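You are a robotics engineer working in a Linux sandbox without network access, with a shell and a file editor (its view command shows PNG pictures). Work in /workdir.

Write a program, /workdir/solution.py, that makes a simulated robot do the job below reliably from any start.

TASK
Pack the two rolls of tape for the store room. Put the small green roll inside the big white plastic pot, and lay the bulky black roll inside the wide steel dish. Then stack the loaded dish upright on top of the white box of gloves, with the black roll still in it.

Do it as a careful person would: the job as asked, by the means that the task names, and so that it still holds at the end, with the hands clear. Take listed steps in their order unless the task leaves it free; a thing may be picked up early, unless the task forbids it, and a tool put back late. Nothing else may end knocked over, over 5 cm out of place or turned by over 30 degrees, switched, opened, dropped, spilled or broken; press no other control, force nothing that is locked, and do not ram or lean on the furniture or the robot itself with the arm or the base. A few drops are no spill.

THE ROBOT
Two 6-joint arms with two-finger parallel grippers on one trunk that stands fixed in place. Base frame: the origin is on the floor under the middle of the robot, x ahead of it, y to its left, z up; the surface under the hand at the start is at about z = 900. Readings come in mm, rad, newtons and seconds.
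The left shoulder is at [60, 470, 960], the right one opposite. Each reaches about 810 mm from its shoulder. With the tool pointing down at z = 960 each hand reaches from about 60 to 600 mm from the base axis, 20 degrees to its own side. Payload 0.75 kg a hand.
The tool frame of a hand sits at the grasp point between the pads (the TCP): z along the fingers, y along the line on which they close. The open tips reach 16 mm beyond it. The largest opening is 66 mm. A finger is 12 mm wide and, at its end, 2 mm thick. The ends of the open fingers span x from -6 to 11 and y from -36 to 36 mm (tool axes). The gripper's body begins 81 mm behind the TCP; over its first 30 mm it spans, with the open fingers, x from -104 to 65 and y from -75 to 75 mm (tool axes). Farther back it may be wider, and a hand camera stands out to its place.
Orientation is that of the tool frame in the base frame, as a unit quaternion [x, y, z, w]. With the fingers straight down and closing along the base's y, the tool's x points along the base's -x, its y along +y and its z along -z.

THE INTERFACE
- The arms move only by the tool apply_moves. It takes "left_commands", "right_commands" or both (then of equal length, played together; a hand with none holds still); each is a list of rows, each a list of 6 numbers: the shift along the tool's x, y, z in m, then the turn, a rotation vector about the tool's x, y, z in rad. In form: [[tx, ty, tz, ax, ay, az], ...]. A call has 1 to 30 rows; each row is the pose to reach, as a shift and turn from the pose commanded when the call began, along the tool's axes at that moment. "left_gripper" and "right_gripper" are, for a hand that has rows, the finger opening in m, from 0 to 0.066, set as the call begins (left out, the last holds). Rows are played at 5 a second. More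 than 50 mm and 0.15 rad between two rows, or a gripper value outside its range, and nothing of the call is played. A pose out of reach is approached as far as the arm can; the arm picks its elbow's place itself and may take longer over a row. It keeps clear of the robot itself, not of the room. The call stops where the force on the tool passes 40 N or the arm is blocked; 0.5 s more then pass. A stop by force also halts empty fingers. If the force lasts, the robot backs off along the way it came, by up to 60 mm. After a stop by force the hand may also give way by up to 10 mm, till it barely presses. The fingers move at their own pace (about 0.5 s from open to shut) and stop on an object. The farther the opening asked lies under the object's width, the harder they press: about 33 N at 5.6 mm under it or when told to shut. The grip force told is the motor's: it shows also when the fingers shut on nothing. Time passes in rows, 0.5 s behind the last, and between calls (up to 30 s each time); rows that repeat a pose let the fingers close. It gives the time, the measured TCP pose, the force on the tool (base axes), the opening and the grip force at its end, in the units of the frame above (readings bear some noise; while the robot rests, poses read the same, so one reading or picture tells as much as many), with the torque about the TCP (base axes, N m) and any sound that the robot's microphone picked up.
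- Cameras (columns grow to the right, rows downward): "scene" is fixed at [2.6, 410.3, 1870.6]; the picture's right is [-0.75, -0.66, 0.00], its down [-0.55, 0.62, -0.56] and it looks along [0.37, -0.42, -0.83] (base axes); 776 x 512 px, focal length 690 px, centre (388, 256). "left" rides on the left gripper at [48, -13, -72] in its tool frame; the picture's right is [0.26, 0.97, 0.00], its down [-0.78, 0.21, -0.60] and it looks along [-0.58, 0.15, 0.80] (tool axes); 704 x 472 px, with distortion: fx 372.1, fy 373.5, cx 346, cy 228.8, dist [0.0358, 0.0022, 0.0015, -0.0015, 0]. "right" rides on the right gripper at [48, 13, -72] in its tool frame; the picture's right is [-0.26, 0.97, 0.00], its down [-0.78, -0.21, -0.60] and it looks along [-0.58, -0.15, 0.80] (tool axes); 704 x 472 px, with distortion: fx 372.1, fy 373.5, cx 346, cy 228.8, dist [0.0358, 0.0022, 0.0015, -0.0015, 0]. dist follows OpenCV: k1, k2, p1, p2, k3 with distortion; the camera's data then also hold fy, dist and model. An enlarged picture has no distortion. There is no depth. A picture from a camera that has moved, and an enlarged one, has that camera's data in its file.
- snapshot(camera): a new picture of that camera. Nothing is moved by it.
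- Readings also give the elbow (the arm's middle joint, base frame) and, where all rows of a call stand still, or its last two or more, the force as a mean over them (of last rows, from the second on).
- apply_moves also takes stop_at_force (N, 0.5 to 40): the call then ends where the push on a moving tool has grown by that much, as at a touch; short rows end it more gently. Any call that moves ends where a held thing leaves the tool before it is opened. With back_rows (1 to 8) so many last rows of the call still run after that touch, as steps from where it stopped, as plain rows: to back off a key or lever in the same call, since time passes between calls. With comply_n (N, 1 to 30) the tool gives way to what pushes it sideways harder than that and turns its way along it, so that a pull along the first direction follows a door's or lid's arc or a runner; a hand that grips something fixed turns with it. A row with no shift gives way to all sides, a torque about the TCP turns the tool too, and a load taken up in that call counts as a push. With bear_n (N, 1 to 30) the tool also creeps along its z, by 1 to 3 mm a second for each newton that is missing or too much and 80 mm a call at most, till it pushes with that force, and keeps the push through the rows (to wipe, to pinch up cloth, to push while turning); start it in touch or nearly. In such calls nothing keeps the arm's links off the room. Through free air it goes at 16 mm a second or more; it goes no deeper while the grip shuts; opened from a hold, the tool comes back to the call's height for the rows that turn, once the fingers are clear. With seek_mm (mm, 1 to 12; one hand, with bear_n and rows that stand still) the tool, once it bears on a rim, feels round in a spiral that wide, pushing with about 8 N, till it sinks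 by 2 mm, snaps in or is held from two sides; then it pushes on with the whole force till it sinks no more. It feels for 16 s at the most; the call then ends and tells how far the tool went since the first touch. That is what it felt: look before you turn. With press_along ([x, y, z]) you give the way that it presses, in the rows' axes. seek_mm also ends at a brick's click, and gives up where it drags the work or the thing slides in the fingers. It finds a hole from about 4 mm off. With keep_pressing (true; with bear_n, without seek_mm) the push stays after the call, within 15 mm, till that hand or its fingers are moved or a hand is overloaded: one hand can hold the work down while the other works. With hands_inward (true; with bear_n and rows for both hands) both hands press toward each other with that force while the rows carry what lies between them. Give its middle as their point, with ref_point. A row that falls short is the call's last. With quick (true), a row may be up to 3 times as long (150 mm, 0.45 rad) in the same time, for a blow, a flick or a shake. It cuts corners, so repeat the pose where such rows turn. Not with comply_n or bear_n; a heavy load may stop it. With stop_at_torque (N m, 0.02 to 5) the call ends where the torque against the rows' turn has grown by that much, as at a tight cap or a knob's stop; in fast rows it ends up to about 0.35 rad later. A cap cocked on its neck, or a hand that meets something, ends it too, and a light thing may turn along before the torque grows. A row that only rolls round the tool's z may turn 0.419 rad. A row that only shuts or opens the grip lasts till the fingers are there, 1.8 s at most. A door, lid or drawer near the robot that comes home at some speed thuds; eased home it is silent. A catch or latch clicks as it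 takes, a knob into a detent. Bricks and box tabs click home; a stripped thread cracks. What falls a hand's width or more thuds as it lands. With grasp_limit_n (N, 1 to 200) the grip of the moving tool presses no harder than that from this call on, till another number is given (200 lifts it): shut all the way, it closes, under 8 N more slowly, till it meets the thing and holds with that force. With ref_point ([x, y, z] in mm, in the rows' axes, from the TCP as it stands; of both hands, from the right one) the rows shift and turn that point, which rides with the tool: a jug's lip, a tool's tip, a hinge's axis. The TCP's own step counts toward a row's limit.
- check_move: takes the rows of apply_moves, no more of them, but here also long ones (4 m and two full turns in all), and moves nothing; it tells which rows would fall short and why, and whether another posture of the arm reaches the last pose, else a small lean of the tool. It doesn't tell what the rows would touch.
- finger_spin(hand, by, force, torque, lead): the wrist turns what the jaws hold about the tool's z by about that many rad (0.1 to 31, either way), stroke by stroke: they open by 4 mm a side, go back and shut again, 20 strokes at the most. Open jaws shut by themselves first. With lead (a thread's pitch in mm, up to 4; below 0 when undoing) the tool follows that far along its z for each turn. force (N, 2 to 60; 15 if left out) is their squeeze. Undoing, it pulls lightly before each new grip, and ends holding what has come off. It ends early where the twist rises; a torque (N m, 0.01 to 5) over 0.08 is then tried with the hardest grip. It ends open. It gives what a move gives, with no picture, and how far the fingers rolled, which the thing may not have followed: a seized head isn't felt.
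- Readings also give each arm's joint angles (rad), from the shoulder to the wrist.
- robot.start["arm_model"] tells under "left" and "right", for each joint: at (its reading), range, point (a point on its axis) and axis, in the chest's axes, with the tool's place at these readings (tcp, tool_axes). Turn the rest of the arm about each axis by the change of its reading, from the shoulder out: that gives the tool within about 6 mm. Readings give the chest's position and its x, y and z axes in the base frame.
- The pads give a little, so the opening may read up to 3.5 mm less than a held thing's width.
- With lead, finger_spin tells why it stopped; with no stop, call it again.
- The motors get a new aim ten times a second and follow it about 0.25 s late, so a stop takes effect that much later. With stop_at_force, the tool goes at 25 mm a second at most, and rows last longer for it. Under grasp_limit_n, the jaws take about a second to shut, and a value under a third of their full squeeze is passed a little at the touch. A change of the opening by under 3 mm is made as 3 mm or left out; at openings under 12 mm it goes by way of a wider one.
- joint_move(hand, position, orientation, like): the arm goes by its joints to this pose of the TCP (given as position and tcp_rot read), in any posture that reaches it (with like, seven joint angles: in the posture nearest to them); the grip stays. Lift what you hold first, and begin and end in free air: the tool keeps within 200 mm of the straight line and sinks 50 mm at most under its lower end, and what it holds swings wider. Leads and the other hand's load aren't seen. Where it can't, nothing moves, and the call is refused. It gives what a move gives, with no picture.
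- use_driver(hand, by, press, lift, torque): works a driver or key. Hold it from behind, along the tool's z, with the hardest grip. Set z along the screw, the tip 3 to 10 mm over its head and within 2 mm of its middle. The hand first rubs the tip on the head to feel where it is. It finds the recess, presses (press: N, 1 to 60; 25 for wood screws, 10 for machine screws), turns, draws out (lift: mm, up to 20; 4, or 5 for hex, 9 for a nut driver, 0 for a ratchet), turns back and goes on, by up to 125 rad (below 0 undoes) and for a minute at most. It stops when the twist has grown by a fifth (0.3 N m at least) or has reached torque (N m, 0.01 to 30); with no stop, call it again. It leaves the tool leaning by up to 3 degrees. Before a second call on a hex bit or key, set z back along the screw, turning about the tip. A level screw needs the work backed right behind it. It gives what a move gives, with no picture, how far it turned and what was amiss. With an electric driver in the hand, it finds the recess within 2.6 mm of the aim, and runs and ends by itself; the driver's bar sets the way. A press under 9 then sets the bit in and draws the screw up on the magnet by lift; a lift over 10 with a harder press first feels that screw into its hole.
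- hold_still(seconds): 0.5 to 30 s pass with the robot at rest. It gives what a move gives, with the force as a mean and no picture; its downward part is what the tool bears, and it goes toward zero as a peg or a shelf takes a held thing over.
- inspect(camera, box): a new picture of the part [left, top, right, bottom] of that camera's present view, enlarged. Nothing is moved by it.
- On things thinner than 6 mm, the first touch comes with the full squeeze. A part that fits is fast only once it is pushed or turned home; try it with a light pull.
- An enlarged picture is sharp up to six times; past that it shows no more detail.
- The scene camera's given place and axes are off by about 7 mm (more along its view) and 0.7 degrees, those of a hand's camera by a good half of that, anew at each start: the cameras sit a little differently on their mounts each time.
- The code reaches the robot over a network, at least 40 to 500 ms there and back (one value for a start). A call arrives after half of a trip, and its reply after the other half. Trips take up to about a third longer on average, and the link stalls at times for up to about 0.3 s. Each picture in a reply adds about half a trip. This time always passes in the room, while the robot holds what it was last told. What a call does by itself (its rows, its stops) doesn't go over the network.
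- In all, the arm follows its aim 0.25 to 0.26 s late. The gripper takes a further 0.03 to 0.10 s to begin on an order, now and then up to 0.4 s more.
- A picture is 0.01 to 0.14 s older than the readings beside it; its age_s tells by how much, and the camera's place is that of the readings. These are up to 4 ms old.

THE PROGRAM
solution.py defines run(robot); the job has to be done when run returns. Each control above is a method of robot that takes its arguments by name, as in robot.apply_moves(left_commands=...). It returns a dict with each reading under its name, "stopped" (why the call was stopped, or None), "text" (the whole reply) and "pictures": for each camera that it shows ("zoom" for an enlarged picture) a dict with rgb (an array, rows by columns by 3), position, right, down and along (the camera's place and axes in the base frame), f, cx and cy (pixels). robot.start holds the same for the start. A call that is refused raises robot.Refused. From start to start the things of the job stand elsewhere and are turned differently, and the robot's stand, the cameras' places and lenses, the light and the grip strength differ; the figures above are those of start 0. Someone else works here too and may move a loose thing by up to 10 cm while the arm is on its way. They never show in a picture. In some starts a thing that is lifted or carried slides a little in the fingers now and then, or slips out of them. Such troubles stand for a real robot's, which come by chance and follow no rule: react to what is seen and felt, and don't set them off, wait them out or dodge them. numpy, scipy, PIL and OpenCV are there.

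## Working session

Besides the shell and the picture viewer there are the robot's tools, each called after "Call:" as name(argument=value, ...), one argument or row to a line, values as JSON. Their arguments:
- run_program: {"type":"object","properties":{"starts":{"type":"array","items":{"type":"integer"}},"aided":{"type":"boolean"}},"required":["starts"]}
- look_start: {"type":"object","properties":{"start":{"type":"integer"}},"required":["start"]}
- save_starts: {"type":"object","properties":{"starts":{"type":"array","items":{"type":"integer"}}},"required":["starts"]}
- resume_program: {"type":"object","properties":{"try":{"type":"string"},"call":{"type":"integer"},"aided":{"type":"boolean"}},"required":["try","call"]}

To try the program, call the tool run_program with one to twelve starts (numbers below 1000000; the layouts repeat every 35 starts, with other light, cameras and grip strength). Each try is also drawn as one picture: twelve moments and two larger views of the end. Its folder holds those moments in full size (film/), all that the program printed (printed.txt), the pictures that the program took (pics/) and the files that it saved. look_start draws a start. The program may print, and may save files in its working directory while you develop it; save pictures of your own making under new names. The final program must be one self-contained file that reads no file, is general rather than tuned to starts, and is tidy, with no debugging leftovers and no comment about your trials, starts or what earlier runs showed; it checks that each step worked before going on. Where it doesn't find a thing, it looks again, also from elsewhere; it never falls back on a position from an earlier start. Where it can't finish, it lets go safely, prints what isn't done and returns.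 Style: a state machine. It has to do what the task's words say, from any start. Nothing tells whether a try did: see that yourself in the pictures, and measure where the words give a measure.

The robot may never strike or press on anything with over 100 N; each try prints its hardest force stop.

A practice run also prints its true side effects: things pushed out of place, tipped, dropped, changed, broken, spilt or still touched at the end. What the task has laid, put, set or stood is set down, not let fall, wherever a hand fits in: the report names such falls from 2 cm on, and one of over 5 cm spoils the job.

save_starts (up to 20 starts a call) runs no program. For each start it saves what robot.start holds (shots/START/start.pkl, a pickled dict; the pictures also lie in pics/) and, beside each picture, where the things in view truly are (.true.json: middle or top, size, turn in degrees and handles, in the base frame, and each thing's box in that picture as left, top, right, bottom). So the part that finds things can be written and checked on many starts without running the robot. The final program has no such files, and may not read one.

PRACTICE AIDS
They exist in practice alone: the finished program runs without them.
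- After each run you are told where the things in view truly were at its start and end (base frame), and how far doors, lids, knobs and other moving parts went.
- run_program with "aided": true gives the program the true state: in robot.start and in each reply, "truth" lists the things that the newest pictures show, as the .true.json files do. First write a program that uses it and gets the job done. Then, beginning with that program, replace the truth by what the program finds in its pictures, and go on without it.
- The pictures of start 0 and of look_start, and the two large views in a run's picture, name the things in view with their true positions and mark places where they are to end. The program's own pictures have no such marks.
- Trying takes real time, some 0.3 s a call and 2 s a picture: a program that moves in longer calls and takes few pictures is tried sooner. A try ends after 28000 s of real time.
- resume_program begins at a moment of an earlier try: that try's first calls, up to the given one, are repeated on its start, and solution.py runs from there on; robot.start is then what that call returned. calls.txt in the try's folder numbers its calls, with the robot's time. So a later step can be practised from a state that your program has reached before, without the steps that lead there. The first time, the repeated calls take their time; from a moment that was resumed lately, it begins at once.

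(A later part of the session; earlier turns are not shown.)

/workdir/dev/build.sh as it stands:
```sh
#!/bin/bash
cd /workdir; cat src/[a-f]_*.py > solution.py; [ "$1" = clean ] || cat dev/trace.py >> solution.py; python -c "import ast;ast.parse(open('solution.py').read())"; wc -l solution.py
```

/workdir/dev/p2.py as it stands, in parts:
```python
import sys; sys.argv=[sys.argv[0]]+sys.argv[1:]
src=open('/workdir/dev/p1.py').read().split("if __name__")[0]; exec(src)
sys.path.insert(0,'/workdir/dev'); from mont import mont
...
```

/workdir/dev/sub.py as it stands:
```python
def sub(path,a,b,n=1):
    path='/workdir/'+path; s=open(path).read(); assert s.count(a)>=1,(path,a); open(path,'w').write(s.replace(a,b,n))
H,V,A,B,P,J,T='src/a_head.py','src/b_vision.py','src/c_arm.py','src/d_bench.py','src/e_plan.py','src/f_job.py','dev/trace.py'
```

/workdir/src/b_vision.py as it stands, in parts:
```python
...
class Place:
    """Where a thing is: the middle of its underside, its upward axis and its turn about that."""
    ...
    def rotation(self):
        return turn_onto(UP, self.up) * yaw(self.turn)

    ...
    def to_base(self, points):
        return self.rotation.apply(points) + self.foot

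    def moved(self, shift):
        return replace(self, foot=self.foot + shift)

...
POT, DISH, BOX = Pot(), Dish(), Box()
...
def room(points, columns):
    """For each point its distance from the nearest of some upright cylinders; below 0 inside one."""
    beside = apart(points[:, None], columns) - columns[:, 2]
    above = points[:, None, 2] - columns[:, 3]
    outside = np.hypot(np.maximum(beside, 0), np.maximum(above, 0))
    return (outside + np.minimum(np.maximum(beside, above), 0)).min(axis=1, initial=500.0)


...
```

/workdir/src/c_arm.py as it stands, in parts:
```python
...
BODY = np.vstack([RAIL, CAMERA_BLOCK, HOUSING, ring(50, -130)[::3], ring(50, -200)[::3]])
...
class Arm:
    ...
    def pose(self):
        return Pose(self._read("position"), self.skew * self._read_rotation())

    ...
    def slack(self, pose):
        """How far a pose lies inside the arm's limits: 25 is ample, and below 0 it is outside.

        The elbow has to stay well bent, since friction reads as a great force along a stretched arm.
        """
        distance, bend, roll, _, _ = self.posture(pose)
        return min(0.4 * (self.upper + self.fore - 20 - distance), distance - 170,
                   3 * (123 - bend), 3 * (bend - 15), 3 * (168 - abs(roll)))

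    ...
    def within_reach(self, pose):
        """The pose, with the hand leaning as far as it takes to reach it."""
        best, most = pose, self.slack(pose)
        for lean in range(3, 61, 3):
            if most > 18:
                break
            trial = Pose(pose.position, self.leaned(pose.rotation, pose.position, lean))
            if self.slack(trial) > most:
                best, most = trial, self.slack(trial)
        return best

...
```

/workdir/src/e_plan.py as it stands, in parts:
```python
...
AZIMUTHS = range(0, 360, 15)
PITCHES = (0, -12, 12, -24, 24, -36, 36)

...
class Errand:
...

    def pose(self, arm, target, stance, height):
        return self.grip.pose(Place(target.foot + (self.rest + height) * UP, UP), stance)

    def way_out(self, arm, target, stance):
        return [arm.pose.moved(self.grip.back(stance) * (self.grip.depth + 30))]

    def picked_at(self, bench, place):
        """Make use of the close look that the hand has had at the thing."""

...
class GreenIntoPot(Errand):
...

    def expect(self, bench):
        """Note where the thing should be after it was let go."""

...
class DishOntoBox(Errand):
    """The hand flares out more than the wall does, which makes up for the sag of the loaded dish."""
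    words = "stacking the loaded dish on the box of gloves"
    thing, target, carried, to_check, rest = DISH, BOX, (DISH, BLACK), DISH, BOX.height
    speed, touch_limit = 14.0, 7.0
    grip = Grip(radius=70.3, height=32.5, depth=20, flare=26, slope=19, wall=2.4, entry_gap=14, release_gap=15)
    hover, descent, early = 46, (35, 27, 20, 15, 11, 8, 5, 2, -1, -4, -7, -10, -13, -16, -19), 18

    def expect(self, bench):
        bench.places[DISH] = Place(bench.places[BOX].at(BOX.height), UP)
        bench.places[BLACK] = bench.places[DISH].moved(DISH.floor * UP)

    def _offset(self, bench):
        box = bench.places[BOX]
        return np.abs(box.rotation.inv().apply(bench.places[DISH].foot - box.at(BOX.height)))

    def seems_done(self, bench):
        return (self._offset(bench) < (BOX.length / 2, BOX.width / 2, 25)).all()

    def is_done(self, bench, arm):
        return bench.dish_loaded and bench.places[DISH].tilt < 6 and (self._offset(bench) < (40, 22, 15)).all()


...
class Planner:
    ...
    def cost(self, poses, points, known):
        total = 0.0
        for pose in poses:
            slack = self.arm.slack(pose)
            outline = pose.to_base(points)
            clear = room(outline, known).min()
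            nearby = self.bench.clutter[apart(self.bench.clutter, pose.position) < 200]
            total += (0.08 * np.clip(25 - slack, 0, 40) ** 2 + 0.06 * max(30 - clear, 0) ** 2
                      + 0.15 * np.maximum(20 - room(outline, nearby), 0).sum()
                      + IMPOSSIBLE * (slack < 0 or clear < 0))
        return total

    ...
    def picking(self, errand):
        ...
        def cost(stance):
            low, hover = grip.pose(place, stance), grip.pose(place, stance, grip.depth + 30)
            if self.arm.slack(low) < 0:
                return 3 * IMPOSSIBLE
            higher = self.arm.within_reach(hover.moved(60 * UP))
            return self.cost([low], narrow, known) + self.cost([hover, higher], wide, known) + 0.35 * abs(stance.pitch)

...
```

View /workdir/view/a.png

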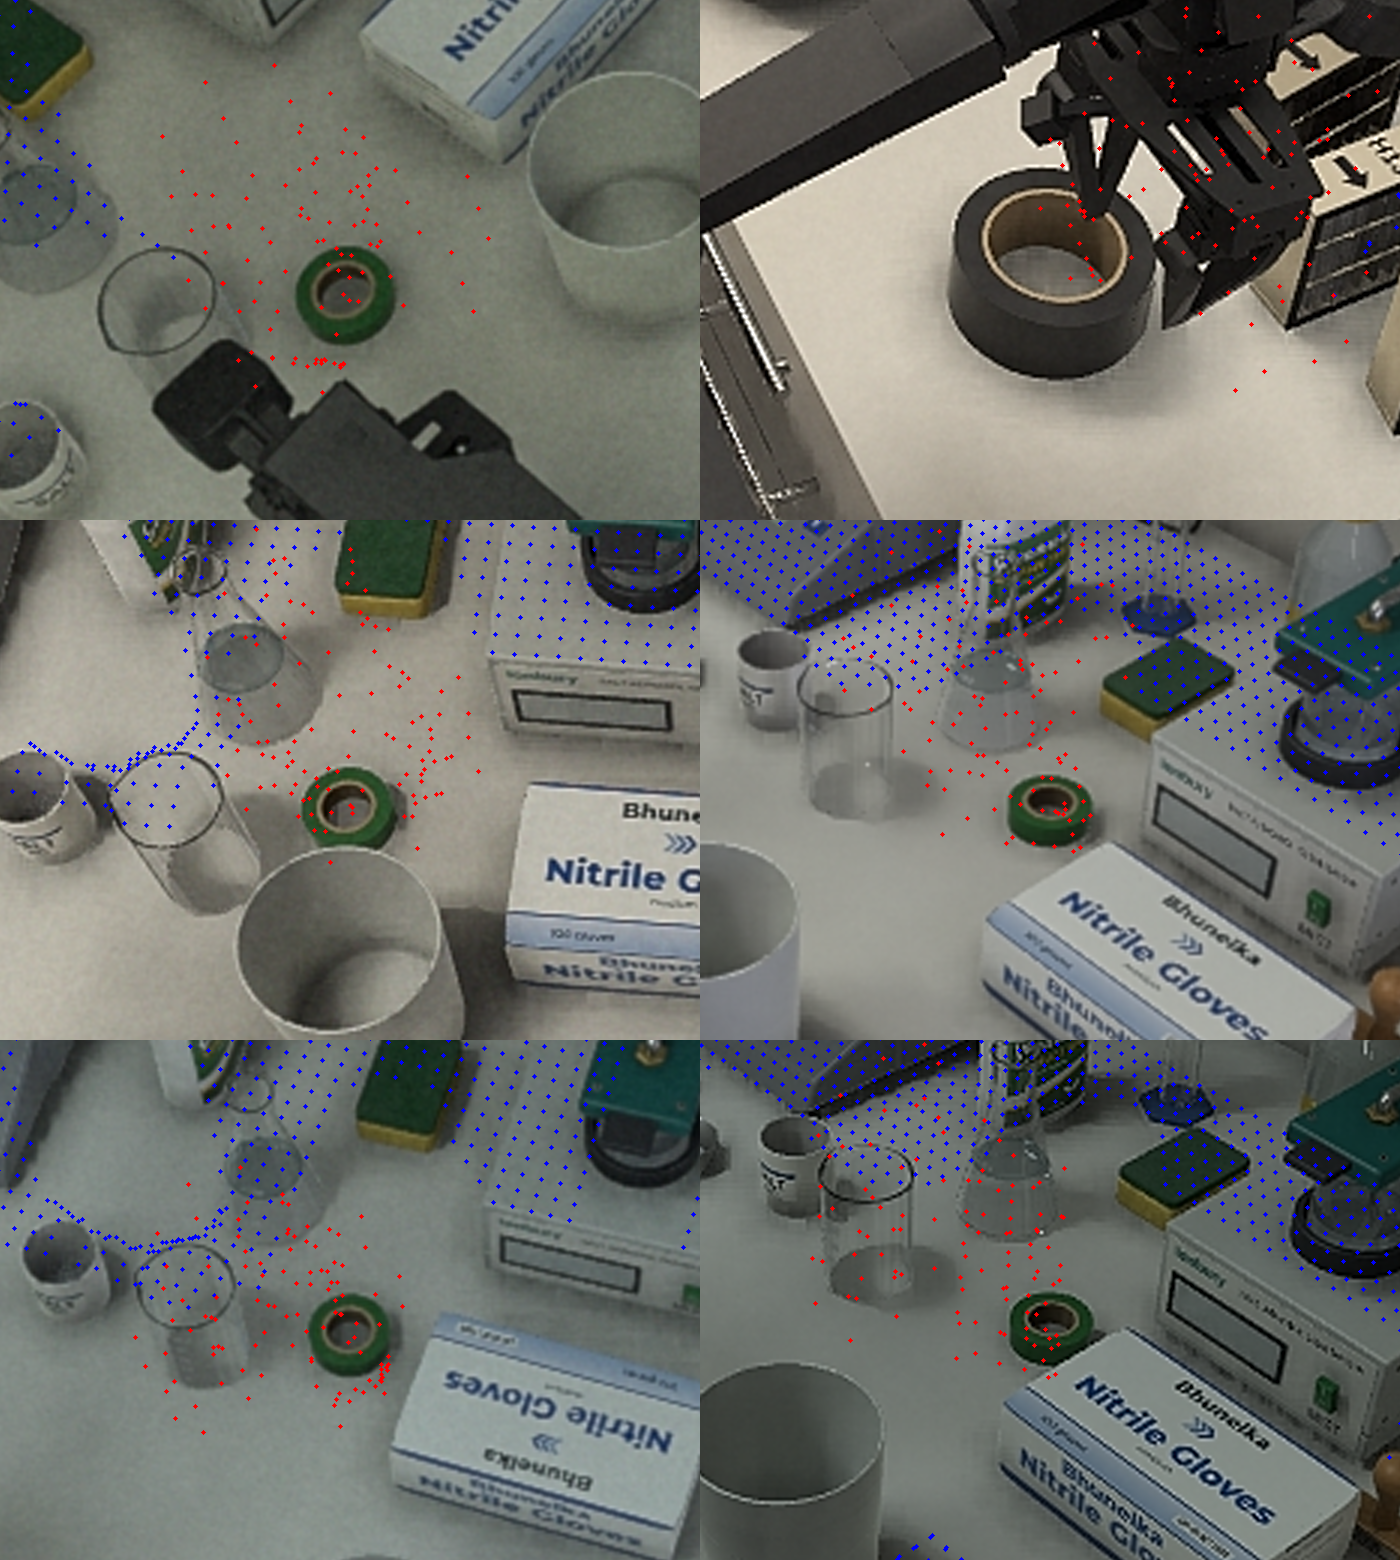

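```bash
cd /workdir; python - <<'EOF'
import sys; sys.path.insert(0,'/workdir/dev')
from sub import *
sub(A,"0.4 * (self.upper + self.fore - 20 - distance)","0.35 * (self.upper + self.fore - 10 - distance)")
sub(A,"if most > 18:","if most > 20:")
sub(P,"0.08 * np.clip(25 - slack, 0, 40) ** 2","0.11 * np.clip(25 - slack, 0, 40) ** 2")
sub(P,"            clear = room(outline, known).min()\n","            clear = min(room(outline, known).min(), pose.to_base(BODY)[:, 2].min() - self.bench.level)\n")
sub(P,"PITCHES = (0, -12, 12, -24, 24, -36, 36)","PITCHES = (0, -12, 12, -24, 24, -36, 36, -46, 46)")
sub(P,"0.35 * abs(stance.pitch)","0.012 * stance.pitch ** 2")
sub(P,"    hover, descent, early = 46, (35, 27, 20,","    hover, descent, early = 42, (33, 26, 20,")
sub(P,'''    def expect(self, bench):
        bench.places[DISH] = Place(''','''    def pose(self, arm, target, stance, height):
        """At the end of the arm's reach, the dish goes a little towards the near corner of the box."""
        strain = np.clip((18 - arm.slack(super().pose(arm, target, stance, self.hover))) / 7, 0, 1)
        corner = np.sign(target.rotation.inv().apply(arm.shoulder - target.foot)) * (20, 6, 0)
        return super().pose(arm, target.moved(strain * target.rotation.apply(corner)), stance, height)

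    def expect(self, bench):
        bench.places[DISH] = Place(''')
sub(P,"(self._offset(bench) < (40, 22, 15))","(self._offset(bench) < (42, 24, 15))")
EOF
dev/build.sh; (python dev/p1.py 0 1 4 5 6 8 9 10 12 > /tmp/p1a.txt &  python dev/p1.py 16 17 18 21 24 28 29 32 33 > /tmp/p1b.txt; wait); cat /tmp/p1a.txt /tmp/p1b.txt
```

```text
1738 solution.py
 0 l  16 p-36/  0 k32 c 30 s 30/ 23 vs19 route z1085 k16 c39 s21 | r   7 p-24/-24 k99 c 78 s 66/ 24 vs30 route z1020 k31 c88 s24 | l   7 p  0/  0 k42 c223 s 24/ 17 vs21 route z1045 k22 c119 s12 6s
 1 l  82 p-12/  0 k13 c  6 s 10/ 23 vs19 route z1085 k2 c17 s20 | r   7 p-24/-24 k99 c 92 s 69/ 26 vs31 route z1020 k36 c100 s26 | l   3 p  0/  0 k44 c241 s 41/ 20 vs23 route z1045 k33 c150 s20 5s
 4 l  34 p-36/  0 k19 c 33 s 20/ 22 vs32 route z1085 k17 c37 s21 | r   1 p  0/  0 k85 c 82 s 56/ 27 vs31 route z1019 k38 c97 s27 | r   7 p  0/  0 k99 c235 s 40/ 16 vs26 route z1045 k37 c153 s16 6s
 5 l  84 p-46/  0 k17 c 33 s 21/ 23 vs23 route z1115 k13 c33 s20 | r   1 p  0/  0 k99 c 41 s 59/ 24 vs30 route z1019 k35 c67 s24 | r   7 p  0/  0 k99 c264 s 65/ 16 vs21 route z1045 k41 c176 s16 7s
 6 l   2 p 12/  0 k58 c 31 s 58/ 22 vs28 route z1085 k27 c34 s22 | r   1 p  0/  0 k61 c 81 s 50/ 26 vs32 route z1019 k38 c94 s26 | l   5 p  0/  0 k30 c304 s 41/ 17 vs19 route z1105 k13 c140 s15 5s
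 8 l  11 p 24/  0 k36 c 43 s 21/ 33 vs21 route z1085 k20 c52 s20 | r  25 p 36/ 36 k99 c 85 s 63/ 16 vs23 route z1016 k35 c89 s16 | l  34 p-46/-46 k99 c371 s 27/ 17 vs30 route z1046 k35 c220 s17 5s
 9 l  68 p-46/  0 k12 c 33 s 24/ 23 vs26 route z1085 k13 c33 s20 | r   1 p  0/  0 k99 c 71 s 55/ 25 vs32 route z1019 k38 c88 s25 | r  34 p-46/-46 k99 c253 s 51/ 16 vs24 route z1046 k39 c156 s16 7s
10 l  72 p 24/  0 k23 c  9 s 20/ 23 vs21 route z1115 k20 c30 s20 | r   1 p  0/  0 k99 c 61 s 58/ 25 vs22 route z1019 k38 c80 s25 | r  15 p-24/-24 k43 c285 s 56/ 16 vs22 route z1046 k36 c175 s16 7s
12 l   5 p-12/  0 k38 c 45 s 20/ 24 vs26 route z1085 k25 c66 s20 | r   4 p 12/ 12 k38 c127 s 40/ 23 vs27 route z1018 k25 c113 s23 | l  23 p-36/-36 k70 c320 s 27/ 16 vs26 route z1046 k41 c210 s16 5s
16 l  11 p-12/  0 k21 c103 s 23/ 30 vs30 route z1085 k20 c110 s20 | r   5 p 12/ 12 k99 c 86 s 56/ 20 vs26 route z1018 k36 c99 s20 | l  23 p 36/ 36 k93 c288 s 32/ 17 vs23 route z1043 k39 c165 s17 4s
17 l  62 p-24/  0 k14 c417 s 15/ 22 vs20 route z1085 k13 c423 s20 | r   2 p  0/  0 k99 c 43 s 37/ 23 vs30 route z1019 k38 c68 s23 | l  12 p 12/ 12 k99 c319 s 40/ 16 vs27 route z1045 k37 c211 s16 5s
18 l  65 p-24/  0 k29 c 18 s 19/ 23 vs24 route z1085 k23 c35 s20 | r   0 p  0/  0 k61 c104 s 46/ 30 vs29 route z1019 k38 c71 s30 | l  33 p-46/-46 k42 c261 s 30/ 17 vs24 route z1076 k22 c131 s17 5s
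21 l   7 p 12/  7 k28 c 17 s 41/ 20 vs31 route z1086 k28 c44 s21 | r   2 p  0/  0 k96 c119 s 60/ 24 vs33 route z1019 k38 c105 s24 | l  24 p-36/-36 k99 c260 s 37/ 16 vs24 route z1046 k39 c146 s16 6s
24 l  26 p-24/  0 k19 c 36 s 21/ 24 vs21 route z1085 k17 c28 s20 | r   3 p 12/ 12 k96 c122 s 61/ 24 vs27 route z1018 k35 c92 s24 | l  23 p 36/ 36 k70 c223 s 28/ 17 vs22 route z1043 k39 c138 s17 5s
28 l  27 p 36/  0 k30 c 25 s 28/ 23 vs24 route z1115 k12 c40 s21 | r   4 p 12/ 12 k75 c 86 s 41/ 23 vs25 route z1018 k21 c80 s23 | l  24 p-36/-36 k81 c241 s 26/ 16 vs22 route z1046 k34 c154 s16 6s
29 l   1 p  0/  0 k53 c 46 s 21/ 30 vs24 route z1085 k30 c66 s21 | r   9 p 24/ 24 k40 c179 s 40/ 20 vs21 route z1017 k32 c134 s20 | r  22 p 36/ 36 k99 c160 s 61/ 17 vs22 route z1043 k33 c142 s17 4s
32 l   2 p  0/  7 k51 c 40 s 28/ 23 vs21 route z1086 k28 c62 s20 | r   3 p-12/-12 k99 c 78 s 41/ 25 vs21 route z1019 k35 c92 s25 | r  43 p-46/-46 k90 c353 s 43/ 13 vs23 route z1046 k35 c223 s13 6s
33 l   0 p  0/  0 k27 c 23 s 41/ 23 vs23 route z1085 k29 c68 s22 | r  17 p 36/ 36 k63 c169 s 45/ 26 vs20 route z1016 k32 c116 s26 | l  23 p-36/-36 k83 c341 s 29/ 17 vs25 route z1046 k28 c212 s17 4s
```

Call:
run_program(
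  starts=[1,9,32,10],
  aided=true,
)

```text
start 1: the program ran to its end; ended at 509 s after 225 calls; force stops 0; side effects: none; picture: runs/013_start1/film.png
truly, at the start (base frame, mm): insulating tape middle [596.0, 307.0, 909.0], turned 6.0 degrees; waste water pot middle [446.0, 262.0, 965.0], turned -7.0 degrees; duct tape middle [297.0, -221.0, 924.0], turned -43.0 degrees; parts dish top [361.0, -14.0, 914.0], turned 124.0 degrees; steel parts dish middle [361.0, -14.0, 921.0], turned 124.0 degrees; box of nitrile gloves middle [540.0, 70.0, 933.0], turned -90.0 degrees; coarse filter middle [565.0, -455.0, 950.0], turned -99.0 degrees; beaker middle [550.0, 400.0, 947.0], turned -90.0 degrees; absolute filter middle [545.0, -360.0, 950.0], turned -86.0 degrees; salt pot middle [570.0, 510.0, 930.0], turned -90.0 degrees; weighing dish middle [530.0, 615.0, 912.0], turned -90.0 degrees; clogged filter middle [570.0, -270.0, 950.0], turned -77.0 degrees; flask of salt water middle [690.0, 390.0, 972.0], turned -90.0 degrees; memory card middle [530.0, -180.0, 902.0], turned -78.0 degrees
truly, at the end (base frame, mm): insulating tape middle [596.0, 307.0, 909.0], turned 6.0 degrees; waste water pot middle [446.0, 262.0, 965.0], turned -7.0 degrees; duct tape middle [541.0, 80.0, 1004.0], turned -27.0 degrees; parts dish top [540.0, 78.0, 980.0], turned -174.0 degrees; steel parts dish middle [540.0, 78.0, 987.0], turned -174.0 degrees; box of nitrile gloves middle [541.0, 70.0, 933.0], turned -90.0 degrees; coarse filter middle [565.0, -455.0, 950.0], turned -99.0 degrees; beaker middle [550.0, 400.0, 947.0], turned -90.0 degrees; absolute filter middle [545.0, -360.0, 950.0], turned -86.0 degrees; salt pot middle [570.0, 510.0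, 930.0], turned -90.0 degrees; weighing dish middle [530.0, 615.0, 912.0], turned -90.0 degrees; clogged filter middle [570.0, -270.0, 950.0], turned -77.0 degrees
truly, parts that move: generator switch turns from -12 (shut) to 12 (open) degrees: -12 at the start, -12 to -12 on the way, -12 at the end; generator head turns from 0 (shut) to 100 (open) degrees: -0 at the start, -0 to -0 on the way, -0 at the end; cleaner spray trigger turns from 0 (shut) to 20 (open) degrees: -0 at the start, -0 to -0 on the way, -0 at the end; lab balance tare button slides from 0 (shut) to 2 (open) mm: -0 at the start, -0 to -0 on the way, -0 at the end; top drawer slides from 0 (shut) to 475 (open) mm: 0 at the start, 0 to 0 on the way, 0 at the end; fan speed dial turns from -120 (shut) to 120 (open) degrees: -120 at the start, -120 to -120 on the way, -120 at the end; fan switch turns from -12 (shut) to 12 (open) degrees: -12 at the start, -12 to -12 on the way, -12 at the end; second drawer slides from 0 (shut) to 475 (open) mm: 0 at the start, 0 to 0 on the way, 0 at the end
While putting the green roll inside the pot: apply_moves was refused: row 27 steps farther than a row can; nothing moved.
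While putting the green roll inside the pot: apply_moves was refused: row 24 steps farther than a row can; nothing moved.
While putting the green roll inside the pot: apply_moves was refused: row 15 steps farther than a row can; nothing moved.
While putting the green roll inside the pot: apply_moves was refused: row 15 steps farther than a row can; nothing moved.
While putting the green roll inside the pot: apply_moves was refused: row 15 steps farther than a row can; nothing moved.
While putting the green roll inside the pot: apply_moves was refused: row 15 steps farther than a row can; nothing moved.
While putting the green roll inside the pot: apply_moves was refused: row 6 steps farther than a row can; nothing moved.
While putting the green roll inside the pot: apply_moves was refused: row 15 steps farther than a row can; nothing moved.
Not done: putting the green roll inside the pot.

start 9: the program ran to its end; ended at 744 s after 173 calls; force stops 0; side effects: insulating tape is still touched; picture: runs/013_start9/film.png
truly, at the start (base frame, mm): insulating tape middle [655.0, 202.0, 909.0], turned 105.0 degrees; waste water pot middle [363.0, 143.0, 965.0], turned 74.0 degrees; duct tape middle [359.0, -338.0, 924.0], turned 92.0 degrees; parts dish top [336.0, -70.0, 914.0], turned 11.0 degrees; steel parts dish middle [336.0, -70.0, 921.0], turned 11.0 degrees; box of nitrile gloves middle [590.0, 20.0, 933.0], turned -90.0 degrees; absolute filter middle [595.0, -410.0, 950.0], turned -86.0 degrees; coarse filter middle [615.0, -505.0, 950.0], turned -99.0 degrees; weighing dish middle [580.0, 565.0, 912.0], turned -90.0 degrees; beaker middle [600.0, 350.0, 947.0], turned -90.0 degrees; salt pot middle [620.0, 460.0, 930.0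], turned -90.0 degrees; clogged filter middle [620.0, -320.0, 950.0], turned -77.0 degrees; spare jar middle [480.0, 800.0, 939.0], turned -90.0 degrees; memory card middle [580.0, -230.0, 902.0], turned -78.0 degrees
truly, at the end (base frame, mm): insulating tape middle [576.0, 199.0, 964.0], turned 18.0 degrees; waste water pot middle [363.0, 143.0, 965.0], turned 74.0 degrees; duct tape middle [359.0, -338.0, 924.0], turned 92.0 degrees; parts dish top [336.0, -70.0, 914.0], turned 11.0 degrees; steel parts dish middle [336.0, -70.0, 921.0], turned 11.0 degrees; box of nitrile gloves middle [590.0, 20.0, 933.0], turned -90.0 degrees; beaker middle [600.0, 350.0, 947.0], turned -90.0 degrees; flask of salt water middle [740.0, 340.0, 972.0], turned -90.0 degrees; salt pot middle [620.0, 460.0, 930.0], turned -90.0 degrees; generator switch middle [714.0, -4.0, 951.0], turned to -12.0 degrees (shut -12.0, open 12.0); generator jar middle [805.0, 60.0, 1039.0], turned -90.0 degrees; aerosol generator middle [825.0, 60.0, 988.0], turned -90.0 degrees; sponge middle [860.0, 260.0, 916.0]; rubber stamp middle [680.0, -90.0, 939.0], turned -90.0 degrees; generator head middle [824.0, 60.0, 1091.0], turned to -0.0 degrees (shut 0.0, open 100.0); weighing dish middle [580.0, 565.0, 912.0], turned -90.0 degrees
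truly, parts that move: cleaner spray trigger turns from 0 (shut) to 20 (open) degrees: -0 at the start, -0 to -0 on the way, -0 at the end; generator switch turns from -12 (shut) to 12 (open) degrees: -12 at the start, -12 to -12 on the way, -12 at the end; generator head turns from 0 (shut) to 100 (open) degrees: -0 at the start, -0 to -0 on the way, -0 at the end
While putting the green roll inside the pot: the green roll has not come to rest at the height expected.
While putting the green roll inside the pot: apply_moves was refused: row 27 steps farther than a row can; nothing moved.
While putting the green roll inside the pot: apply_moves was refused: row 1 steps farther than a row can; nothing moved.
While putting the green roll inside the pot: apply_moves was refused: row 20 steps farther than a row can; nothing moved.
While putting the green roll inside the pot: apply_moves was refused: row 20 steps farther than a row can; nothing moved.
While putting the green roll inside the pot: apply_moves was refused: row 19 steps farther than a row can; nothing moved.
While putting the green roll inside the pot: apply_moves was refused: row 20 steps farther than a row can; nothing moved.
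While putting the green roll inside the pot: apply_moves was refused: row 15 steps farther than a row can; nothing moved.
While putting the green roll inside the pot: apply_moves was refused: row 20 steps farther than a row can; nothing moved.
While putting the green roll inside the pot: apply_moves was refused: row 19 steps farther than a row can; nothing moved.
While putting the green roll inside the pot: apply_moves was refused: row 19 steps farther than a row can; nothing moved.
While putting the green roll inside the pot: apply_moves was refused: row 19 steps farther than a row can; nothing moved.
While putting the green roll inside the pot: apply_moves was refused: row 19 steps farther than a row can; nothing moved.
While putting the green roll inside the pot: apply_moves was refused: row 19 steps farther than a row can; nothing moved.
While putting the green roll inside the pot: apply_moves was refused: row 19 steps farther than a row can; nothing moved.
While putting the green roll inside the pot: apply_moves was refused: row 19 steps farther than a row can; nothing moved.
Not done: putting the green roll inside the pot; laying the black roll inside the dish; stacking the loaded dish on the box of gloves.

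start 32: the program ran to its end; ended at 1390 s after 795 calls; force stops 0; side effects: parts dish was dropped, not set down; steel parts dish was let fall 8 cm into its place; picture: runs/013_start32/film.png
truly, at the start (base frame, mm): insulating tape middle [515.0, 291.0, 909.0], turned 73.0 degrees; waste water pot middle [445.0, 140.0, 965.0], turned -71.0 degrees; duct tape middle [415.0, -318.0, 924.0], turned -78.0 degrees; parts dish top [426.0, -112.0, 914.0], turned -100.0 degrees; steel parts dish middle [426.0, -112.0, 921.0], turned -100.0 degrees; box of nitrile gloves middle [640.0, -30.0, 933.0], turned -90.0 degrees; absolute filter middle [645.0, -460.0, 950.0], turned -86.0 degrees; weighing dish middle [630.0, 515.0, 912.0], turned -90.0 degrees; coarse filter middle [665.0, -555.0, 950.0], turned -99.0 degrees; spare jar middle [530.0, 750.0, 939.0], turned -90.0 degrees; clogged filter middle [670.0, -370.0, 950.0], turned -77.0 degrees; salt pot middle [670.0, 410.0, 930.0], turned -90.0 degrees; beaker middle [650.0, 300.0, 947.0], turned -90.0 degrees
truly, at the end (base frame, mm): insulating tape middle [510.0, 302.0, 909.0], turned 9.0 degrees; waste water pot middle [445.0, 140.0, 965.0], turned -71.0 degrees; duct tape middle [388.0, -174.0, 938.0], turned -156.0 degrees; parts dish top [392.0, -174.0, 914.0], turned -104.0 degrees; steel parts dish middle [392.0, -174.0, 921.0], turned -104.0 degrees; box of nitrile gloves middle [640.0, -30.0, 933.0], turned -90.0 degrees; spare jar middle [530.0, 750.0, 939.0], turned -90.0 degrees; absolute filter middle [645.0, -460.0, 950.0], turned -86.0 degrees; coarse filter middle [665.0, -555.0, 950.0], turned -99.0 degrees; clogged filter middle [670.0, -370.0, 950.0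], turned -77.0 degrees
truly, parts that move: cleaner spray trigger turns from 0 (shut) to 20 (open) degrees: -0 at the start, -0 to -0 on the way, -0 at the end; lab balance tare button slides from 0 (shut) to 2 (open) mm: -0 at the start, -0 to -0 on the way, -0 at the end; generator switch turns from -12 (shut) to 12 (open) degrees: -12 at the start, -12 to -12 on the way, -12 at the end; generator head turns from 0 (shut) to 100 (open) degrees: -0 at the start, -0 to -0 on the way, -0 at the end; top drawer slides from 0 (shut) to 475 (open) mm: 0 at the start, 0 to 0 on the way, 0 at the end; fan switch turns from -12 (shut) to 12 (open) degrees: -12 at the start, -12 to -12 on the way, -12 at the end; fan speed dial turns from -120 (shut) to 120 (open) degrees: -120 at the start, -120 to -120 on the way, -120 at the end; second drawer slides from 0 (shut) to 475 (open) mm: 0 at the start, 0 to 0 on the way, 0 at the end
While putting the green roll inside the pot: the pot is not seen under the hand.
While putting the green roll inside the pot: the green roll has not come to rest at the height expected.
While putting the green roll inside the pot: the green roll has not come to rest at the height expected.
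While putting the green roll inside the pot: the green roll has not come to rest at the height expected.
While putting the green roll inside the pot: the green roll has not come to rest at the height expected.
While putting the green roll inside the pot: the green roll has not come to rest at the height expected.
While putting the green roll inside the pot: the green roll has not come to rest at the height expected.
While putting the green roll inside the pot: the green roll has not come to rest at the height expected.
While laying the black roll inside the dish: the black roll has not come to rest at the height expected.
While laying the black roll inside the dish: the right hand does not see the dish where it was.
While laying the black roll inside the dish: the right hand does not see the dish where it was.
While laying the black roll inside the dish: the right hand does not see the dish where it was.
While laying the black roll inside the dish: the right hand does not see the dish where it was.
While laying the black roll inside the dish: the right hand does not see the dish where it was.
While stacking the loaded dish on the box of gloves: the dish is no longer under the hand.
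While stacking the loaded dish on the box of gloves: the right hand does not see the box of gloves where it was.
While stacking the loaded dish on the box of gloves: the right hand does not see the box of gloves where it was.
While stacking the loaded dish on the box of gloves: the right hand does not see the box of gloves where it was.
While stacking the loaded dish on the box of gloves: the right arm was stopped: stopped in row 10 (right hand): the held thing left the tool; the commanded pose is now the measured one.
While stacking the loaded dish on the box of gloves: the right hand does not see the box of gloves where it was.
While stacking the loaded dish on the box of gloves: the right hand does not see the box of gloves where it was.
While stacking the loaded dish on the box of gloves: the right hand does not see the box of gloves where it was.
Not done: putting the green roll inside the pot; stacking the loaded dish on the box of gloves.

start 10: the program ran to its end; ended at 771 s after 511 calls; force stops 0; side effects: none; picture: runs/013_start10/film.png
truly, at the start (base frame, mm): insulating tape middle [586.0, 192.0, 909.0], turned -44.0 degrees; waste water pot middle [312.0, 84.0, 965.0], turned -107.0 degrees; duct tape middle [359.0, -366.0, 924.0], turned -62.0 degrees; parts dish top [333.0, -105.0, 914.0], turned -167.0 degrees; steel parts dish middle [333.0, -105.0, 921.0], turned -167.0 degrees; box of nitrile gloves middle [532.0, 17.0, 933.0], turned 88.0 degrees; absolute filter middle [545.0, -460.0, 950.0], turned -86.0 degrees; weighing dish middle [530.0, 515.0, 912.0], turned -90.0 degrees; coarse filter middle [565.0, -555.0, 950.0], turned -99.0 degrees; clogged filter middle [570.0, -370.0, 950.0], turned -77.0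 degrees; salt pot middle [570.0, 410.0, 930.0], turned -90.0 degrees; beaker middle [550.0, 300.0, 947.0], turned -90.0 degrees; spare jar middle [430.0, 750.0, 939.0], turned -90.0 degrees; memory card middle [530.0, -280.0, 902.0], turned -78.0 degrees; stirring spoon middle [590.0, 660.0, 907.0], turned -83.0 degrees
truly, at the end (base frame, mm): insulating tape middle [463.0, 212.0, 909.0], turned -13.0 degrees; waste water pot middle [312.0, 84.0, 965.0], turned -107.0 degrees; duct tape middle [518.0, -15.0, 1004.0], turned -141.0 degrees; parts dish top [519.0, -13.0, 980.0], turned -164.0 degrees; steel parts dish middle [519.0, -13.0, 987.0], turned -164.0 degrees; box of nitrile gloves middle [531.0, 15.0, 933.0], turned 88.0 degrees; weighing dish middle [530.0, 515.0, 912.0], turned -90.0 degrees; salt pot middle [570.0, 410.0, 930.0], turned -90.0 degrees; beaker middle [550.0, 300.0, 947.0], turned -90.0 degrees; spare jar middle [430.0, 750.0, 939.0], turned -90.0 degrees; coarse filter middle [565.0, -555.0, 950.0], turned -99.0 degrees; absolute filter middle [545.0, -460.0, 950.0], turned -86.0 degrees; stirring spoon middle [590.0, 660.0, 907.0], turned -83.0 degrees
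truly, parts that move: cleaner spray trigger turns from 0 (shut) to 20 (open) degrees: -0 at the start, -0 to -0 on the way, -0 at the end; generator head turns from 0 (shut) to 100 (open) degrees: -0 at the start, -0 to -0 on the way, -0 at the end; generator switch turns from -12 (shut) to 12 (open) degrees: -12 at the start, -12 to -12 on the way, -12 at the end; lab balance tare button slides from 0 (shut) to 2 (open) mm: -0 at the start, -0 to -0 on the way, -0 at the end; top drawer slides from 0 (shut) to 475 (open) mm: 0 at the start, 0 to 0 on the way, 0 at the end; fan speed dial turns from -120 (shut) to 120 (open) degrees: -120 at the start, -120 to -120 on the way, -120 at the end; fan switch turns from -12 (shut) to 12 (open) degrees: -12 at the start, -12 to -12 on the way, -12 at the end; second drawer slides from 0 (shut) to 475 (open) mm: 0 at the start, 0 to 0 on the way, 0 at the end
While putting the green roll inside the pot: the green roll has not come to rest at the height expected.
While putting the green roll inside the pot: the green roll has not come to rest at the height expected.
While putting the green roll inside the pot: the green roll has not come to rest at the height expected.
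While putting the green roll inside the pot: the green roll has not come to rest at the height expected.
While putting the green roll inside the pot: the green roll has not come to rest at the height expected.
While putting the green roll inside the pot: the green roll has not come to rest at the height expected.
While putting the green roll inside the pot: the green roll has not come to rest at the height expected.
While putting the green roll inside the pot: the green roll has not come to rest at the height expected.
Not done: putting the green roll inside the pot.
```

```bash
cd /workdir; cut -c1-230 runs/013_start10/trace.txt | sed -n 6,52p; echo; cut -c1-230 runs/013_start32/trace.txt | sed -n 6,60p
```

```text
   scene box of gloves [552.3  11.9 900. ] tilt0.0 q0.70 s1.00  TRUE [532.0, 17.0] z900.0 t0
   scene pot [329.2  78.8 900. ] tilt0.0 q0.85 s1.00  TRUE [312.0, 84.0] z900.0 t0
   scene green roll [605.  187.1 900. ] tilt0.0 q0.97 s1.00  TRUE [586.0, 192.0] z900.0 t0
[8] t2 PREVIEW green roll left 
   [11] hand pot [323.  103.4 893.7] tilt2.8 q0.89 s0.90 near [329.2  78.8 900. ]  TRUE [312.0, 84.0] z900.0 t0
   shift [-11.6  11.   -4.8]
[12] t23 PICK green roll left 
   [14] hand green roll [581.4 194.  891.9] tilt1.4 q0.96 s1.00 near [593.4 198.2 895.2]  TRUE [586.0, 192.0] z900.0 t0
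   [17] hand green roll [586.9 191.3 895.2] tilt0.1 q1.00 s0.94 near [586.3 193.8 892.5]  TRUE [586.0, 192.0] z900.0 t0
   [23] last green roll [587.  191.3 895.3] tilt0.1 q0.99 s0.85 d [-0.1  0.2  0.1]
   feel False 934:4.6/5 925:0.0/6 920:-1.0/5 xy [0.5 1.1]
   gap 13.5 grip 33 [564.4 179.7 918.1]
   hold gap 13.2 [565.2 179.  959.6]  TRUE [585.0, 190.0] z937.0 t8  TRUE [312.0, 84.0] z900.0 t0
[33] t54 CARRY green roll left Stance(azimuth=210, side=-1, pitch=-24)
   glance [ 0. 25.  0.]
   hold gap 12.8 [ 313.4  107.5 1067.1]  TRUE [329.0, 111.0] z1043.0 t3  TRUE [312.0, 84.0] z900.0 t0
[37] t61 AIM green roll left 
   [38] confirm pot [321.8  86.9 898.4] tilt0.6 q0.66 s0.28 aim [317.6  89.8 895.2] 20  TRUE [312.0, 84.0] z900.0 t0
   hold gap 12.8 [ 306.4   90.1 1093.3]  TRUE [322.0, 93.0] z1069.0 t3  TRUE [312.0, 84.0] z900.0 t0
[44] t68 SET_DOWN green roll left Stance(azimuth=195, side=-1, pitch=0)
   feel True 1068:4.6/-10 1058:4.8/7 xy [ 0.5 -0.7]
   hold gap 12.5 [ 312.2   82.7 1062.5]  TRUE [328.0, 86.0] z1038.0 t3  TRUE [312.0, 84.0] z900.0 t0
While putting the green roll inside the pot: the green roll has not come to rest at the height expected.
[48] t72 RECOVER green roll left 
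[49] t74 PUT_BACK green roll left 
   hold gap 12.5 [481.9 201.4 975.1]  TRUE [501.0, 190.0] z946.0 t9  TRUE [312.0, 84.0] z900.0 t0
   feel True 949:3.5/4 945:-2.4/-2 941:-0.8/4 937:0.6/4 933:0.7/5 929:1.3/5 925:3.1/1 921:6.4/13 xy [ 0.4 -0.7]
   gap 20.5 grip 0 [484.3 201.2 920.8]
[61] t93 SURVEY green roll left 
   scene green roll [510.4 195.7 895.2] tilt0.0 q0.98 s1.00  TRUE [503.0, 190.0] z900.0 t0
[65] t100 PREVIEW green roll left 
   [67] hand pot [329.5  89.9 901. ] tilt1.8 q0.65 s1.00 near [320.5  87.5 895.2]  TRUE [312.0, 84.0] z900.0 t0
   shift [ 0.3 11.1  1. ]
[68] t108 PICK green roll left 
   [70] hand green roll [507.  191.6 894.7] tilt0.5 q0.99 s1.00 near [522.3 195.8 901. ]  TRUE [503.0, 190.0] z900.0 t0
   [73] hand green roll [504.9 192.  897.1] tilt0.4 q0.98 s0.96 near [506.1 193.1 893.8]  TRUE [503.0, 190.0] z900.0 t0
   [79] last green roll [504.9 191.4 897. ] tilt0.1 q0.99 s0.81 d [-0.1 -0.2 -0.1]
   feel False 936:6.1/6 927:2.7/1 922:0.1/6 xy [0.5 0.5]
   gap 13.0 grip 33 [481.6 190.9 921.5]
   hold gap 13.0 [480.  191.8 942.1]  TRUE [501.0, 191.0] z919.0 t2  TRUE [312.0, 84.0] z900.0 t0
[85] t132 CARRY green roll left Stance(azimuth=180, side=-1, pitch=-12)
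   glance [0. 0. 0.]
   hold gap 13.0 [ 322.4   83.  1086.6]  TRUE [338.0, 86.0] z1062.0 t5  TRUE [312.0, 84.0] z900.0 t0
[89] t138 AIM green roll left 
   [90] confirm pot [323.3  91.3 898.4] tilt1.9 q0.65 s0.22 aim [329.5  89.9 901. ] 20  TRUE [312.0, 84.0] z900.0 t0
   hold gap 13.0 [ 310.4   85.7 1088.3]  TRUE [326.0, 89.0] z1064.0 t3  TRUE [312.0, 84.0] z900.0 t0
[96] t143 SET_DOWN green roll left Stance(azimuth=195, side=-1, pitch=0)

   scene green roll [521.6 307.  900. ] tilt0.0 q0.98 s1.00  TRUE [515.0, 291.0] z900.0 t0
[7] t2 PREVIEW green roll left 
   [9] hand pot [455.2 172.  883.9] tilt5.7 q0.51 s0.96 near [449.5 154.6 900. ]  TRUE [445.0, 140.0] z900.0 t0
   shift [  5.7  17.4 -16.1]
[10] t19 PICK green roll left 
   [13] hand green roll [527.7 314.2 902.9] tilt7.0 q0.94 s1.00 near [527.3 324.4 883.9]  TRUE [515.0, 291.0] z900.0 t0
   [16] hand green roll [512.5 291.5 895.4] tilt0.9 q1.00 s0.97 near [517.9 292.3 896.6]  TRUE [515.0, 291.0] z900.0 t0
   [22] last green roll [513.4 290.2 895.3] tilt0.0 q0.99 s0.73 d [-0.2 -1.  -0.4]
   feel False 933:8.0/7 924:-0.1/5 919:0.3/6 xy [-0.5  0.4]
   gap 13.7 grip 33 [490.8 303.2 918.6]
   hold gap 13.7 [488.1 304.  938.3]  TRUE [510.0, 294.0] z918.0 t2  TRUE [445.0, 140.0] z900.0 t0
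[28] t48 CARRY green roll left Stance(azimuth=165, side=1, pitch=12)
   glance [-43.3 -25.    0. ]
   hold gap 13.7 [ 407.3  150.5 1070.9]  TRUE [427.0, 143.0] z1043.0 t14  TRUE [445.0, 140.0] z900.0 t0
[32] t54 AIM green roll left 
   [33] confirm pot [452.2 155.8 883.9] tilt5.8 q0.07 s0.17 aim [455.2 172.  883.9] 20  TRUE [445.0, 140.0] z900.0 t0
   [34] search pot none
While putting the green roll inside the pot: the pot is not seen under the hand.
[34] t54 RECOVER green roll left 
[35] t57 PUT_BACK green roll left 
   hold gap 13.7 [497.9 315.9 976.1]  TRUE [507.0, 294.0] z948.0 t11  TRUE [445.0, 140.0] z900.0 t0
   feel True 950:3.0/7 946:-2.3/6 942:0.3/5 938:0.5/5 934:2.6/7 930:0.3/3 926:3.4/5 922:4.3/12 xy [2.  0.8]
   gap 20.5 grip 0 [505.3 315.  918.7]
[47] t77 SURVEY green roll left 
   scene green roll [524.5 327.1 883.9] tilt0.0 q0.98 s1.00  TRUE [512.0, 294.0] z900.0 t0
[51] t83 PREVIEW green roll left 
   [53] hand pot [468.3 138.8 884.7] tilt2.1 q0.41 s0.86 near [455.2 172.  883.9]  TRUE [445.0, 140.0] z900.0 t0
   [56] hand pot [454.2 139.2 891.6] tilt4.1 q0.56 s1.00 near [455.2 172.  883.9]  TRUE [445.0, 140.0] z900.0 t0
   shift [  5.7  17.4 -16.1]
[57] t100 PICK green roll left 
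   [60] hand green roll [519.9 294.3 900.1] tilt1.2 q0.96 s1.00 near [524.5 327.1 883.9]  TRUE [512.0, 294.0] z900.0 t0
   [64] hand green roll [511.5 292.6 900.7] tilt1.9 q0.99 s0.97 near [516.4 292.6 898.8]  TRUE [512.0, 294.0] z900.0 t0
   [66] last green roll [513.4 293.2 900.2] tilt0.0 q0.98 s0.81 d [-0.2 -0.3 -0.3]
   feel False 939:-0.0/6 930:-0.3/6 925:0.2/7 xy [0.2 0.3]
   gap 12.7 grip 33 [504.4 316.4 924.1]
   hold gap 12.7 [501.1 317.6 943. ]  TRUE [508.0, 296.0] z917.0 t2  TRUE [445.0, 140.0] z900.0 t0
[72] t136 CARRY green roll left Stance(azimuth=105, side=-1, pitch=0)
   glance [0. 0. 0.]
   hold gap 12.7 [ 450.6  149.5 1098. ]  TRUE [448.0, 126.0] z1065.0 t23  TRUE [445.0, 140.0] z900.0 t0
[76] t142 AIM green roll left 
   [77] confirm pot [454.7 145.4 899.1] tilt3.9 q0.76 s0.35 aim [454.2 139.2 900.5] 20  TRUE [445.0, 140.0] z900.0 t0
   hold gap 12.7 [ 449.2  148.1 1087.4]  TRUE [447.0, 124.0] z1054.0 t23  TRUE [445.0, 140.0] z900.0 t0
[80] t145 SET_DOWN green roll left Stance(azimuth=75, side=-1, pitch=7)
   feel True 1074:3.1/-11 1064:3.4/-3 xy [ 1.4 -1.2]
   hold gap 12.7 [ 448.8  147.4 1067.4]  TRUE [446.0, 124.0] z1035.0 t20  TRUE [445.0, 140.0] z900.0 t0
While putting the green roll inside the pot: the green roll has not come to rest at the height expected.
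[84] t149 RECOVER green roll left 
[85] t151 PUT_BACK green roll left 
   hold gap 12.5 [506.7 319.7 989.7]  TRUE [511.0, 297.0] z958.0 t13  TRUE [445.0, 140.0] z900.0 t0
   feel True 954:0.2/6 950:-0.6/5 946:-1.0/-0 942:-0.1/5 938:0.7/5 934:0.6/6 930:-0.4/6 926:3.1/10 922:5.3/15 xy [ 2.  -0.4]
   gap 20.5 grip 0 [507.5 317.1 919.5]
[98] t172 SURVEY green roll left 
   scene green roll [522.5 330.2 883.9] tilt0.0 q0.98 s1.00  TRUE [510.0, 297.0] z900.0 t0
[103] t183 PREVIEW green roll left 
   [105] hand pot [465.6 135.3 905.6] tilt2.7 q0.84 s1.00 near [451.9 136.9 900.5]  TRUE [445.0, 140.0] z900.0 t0
```

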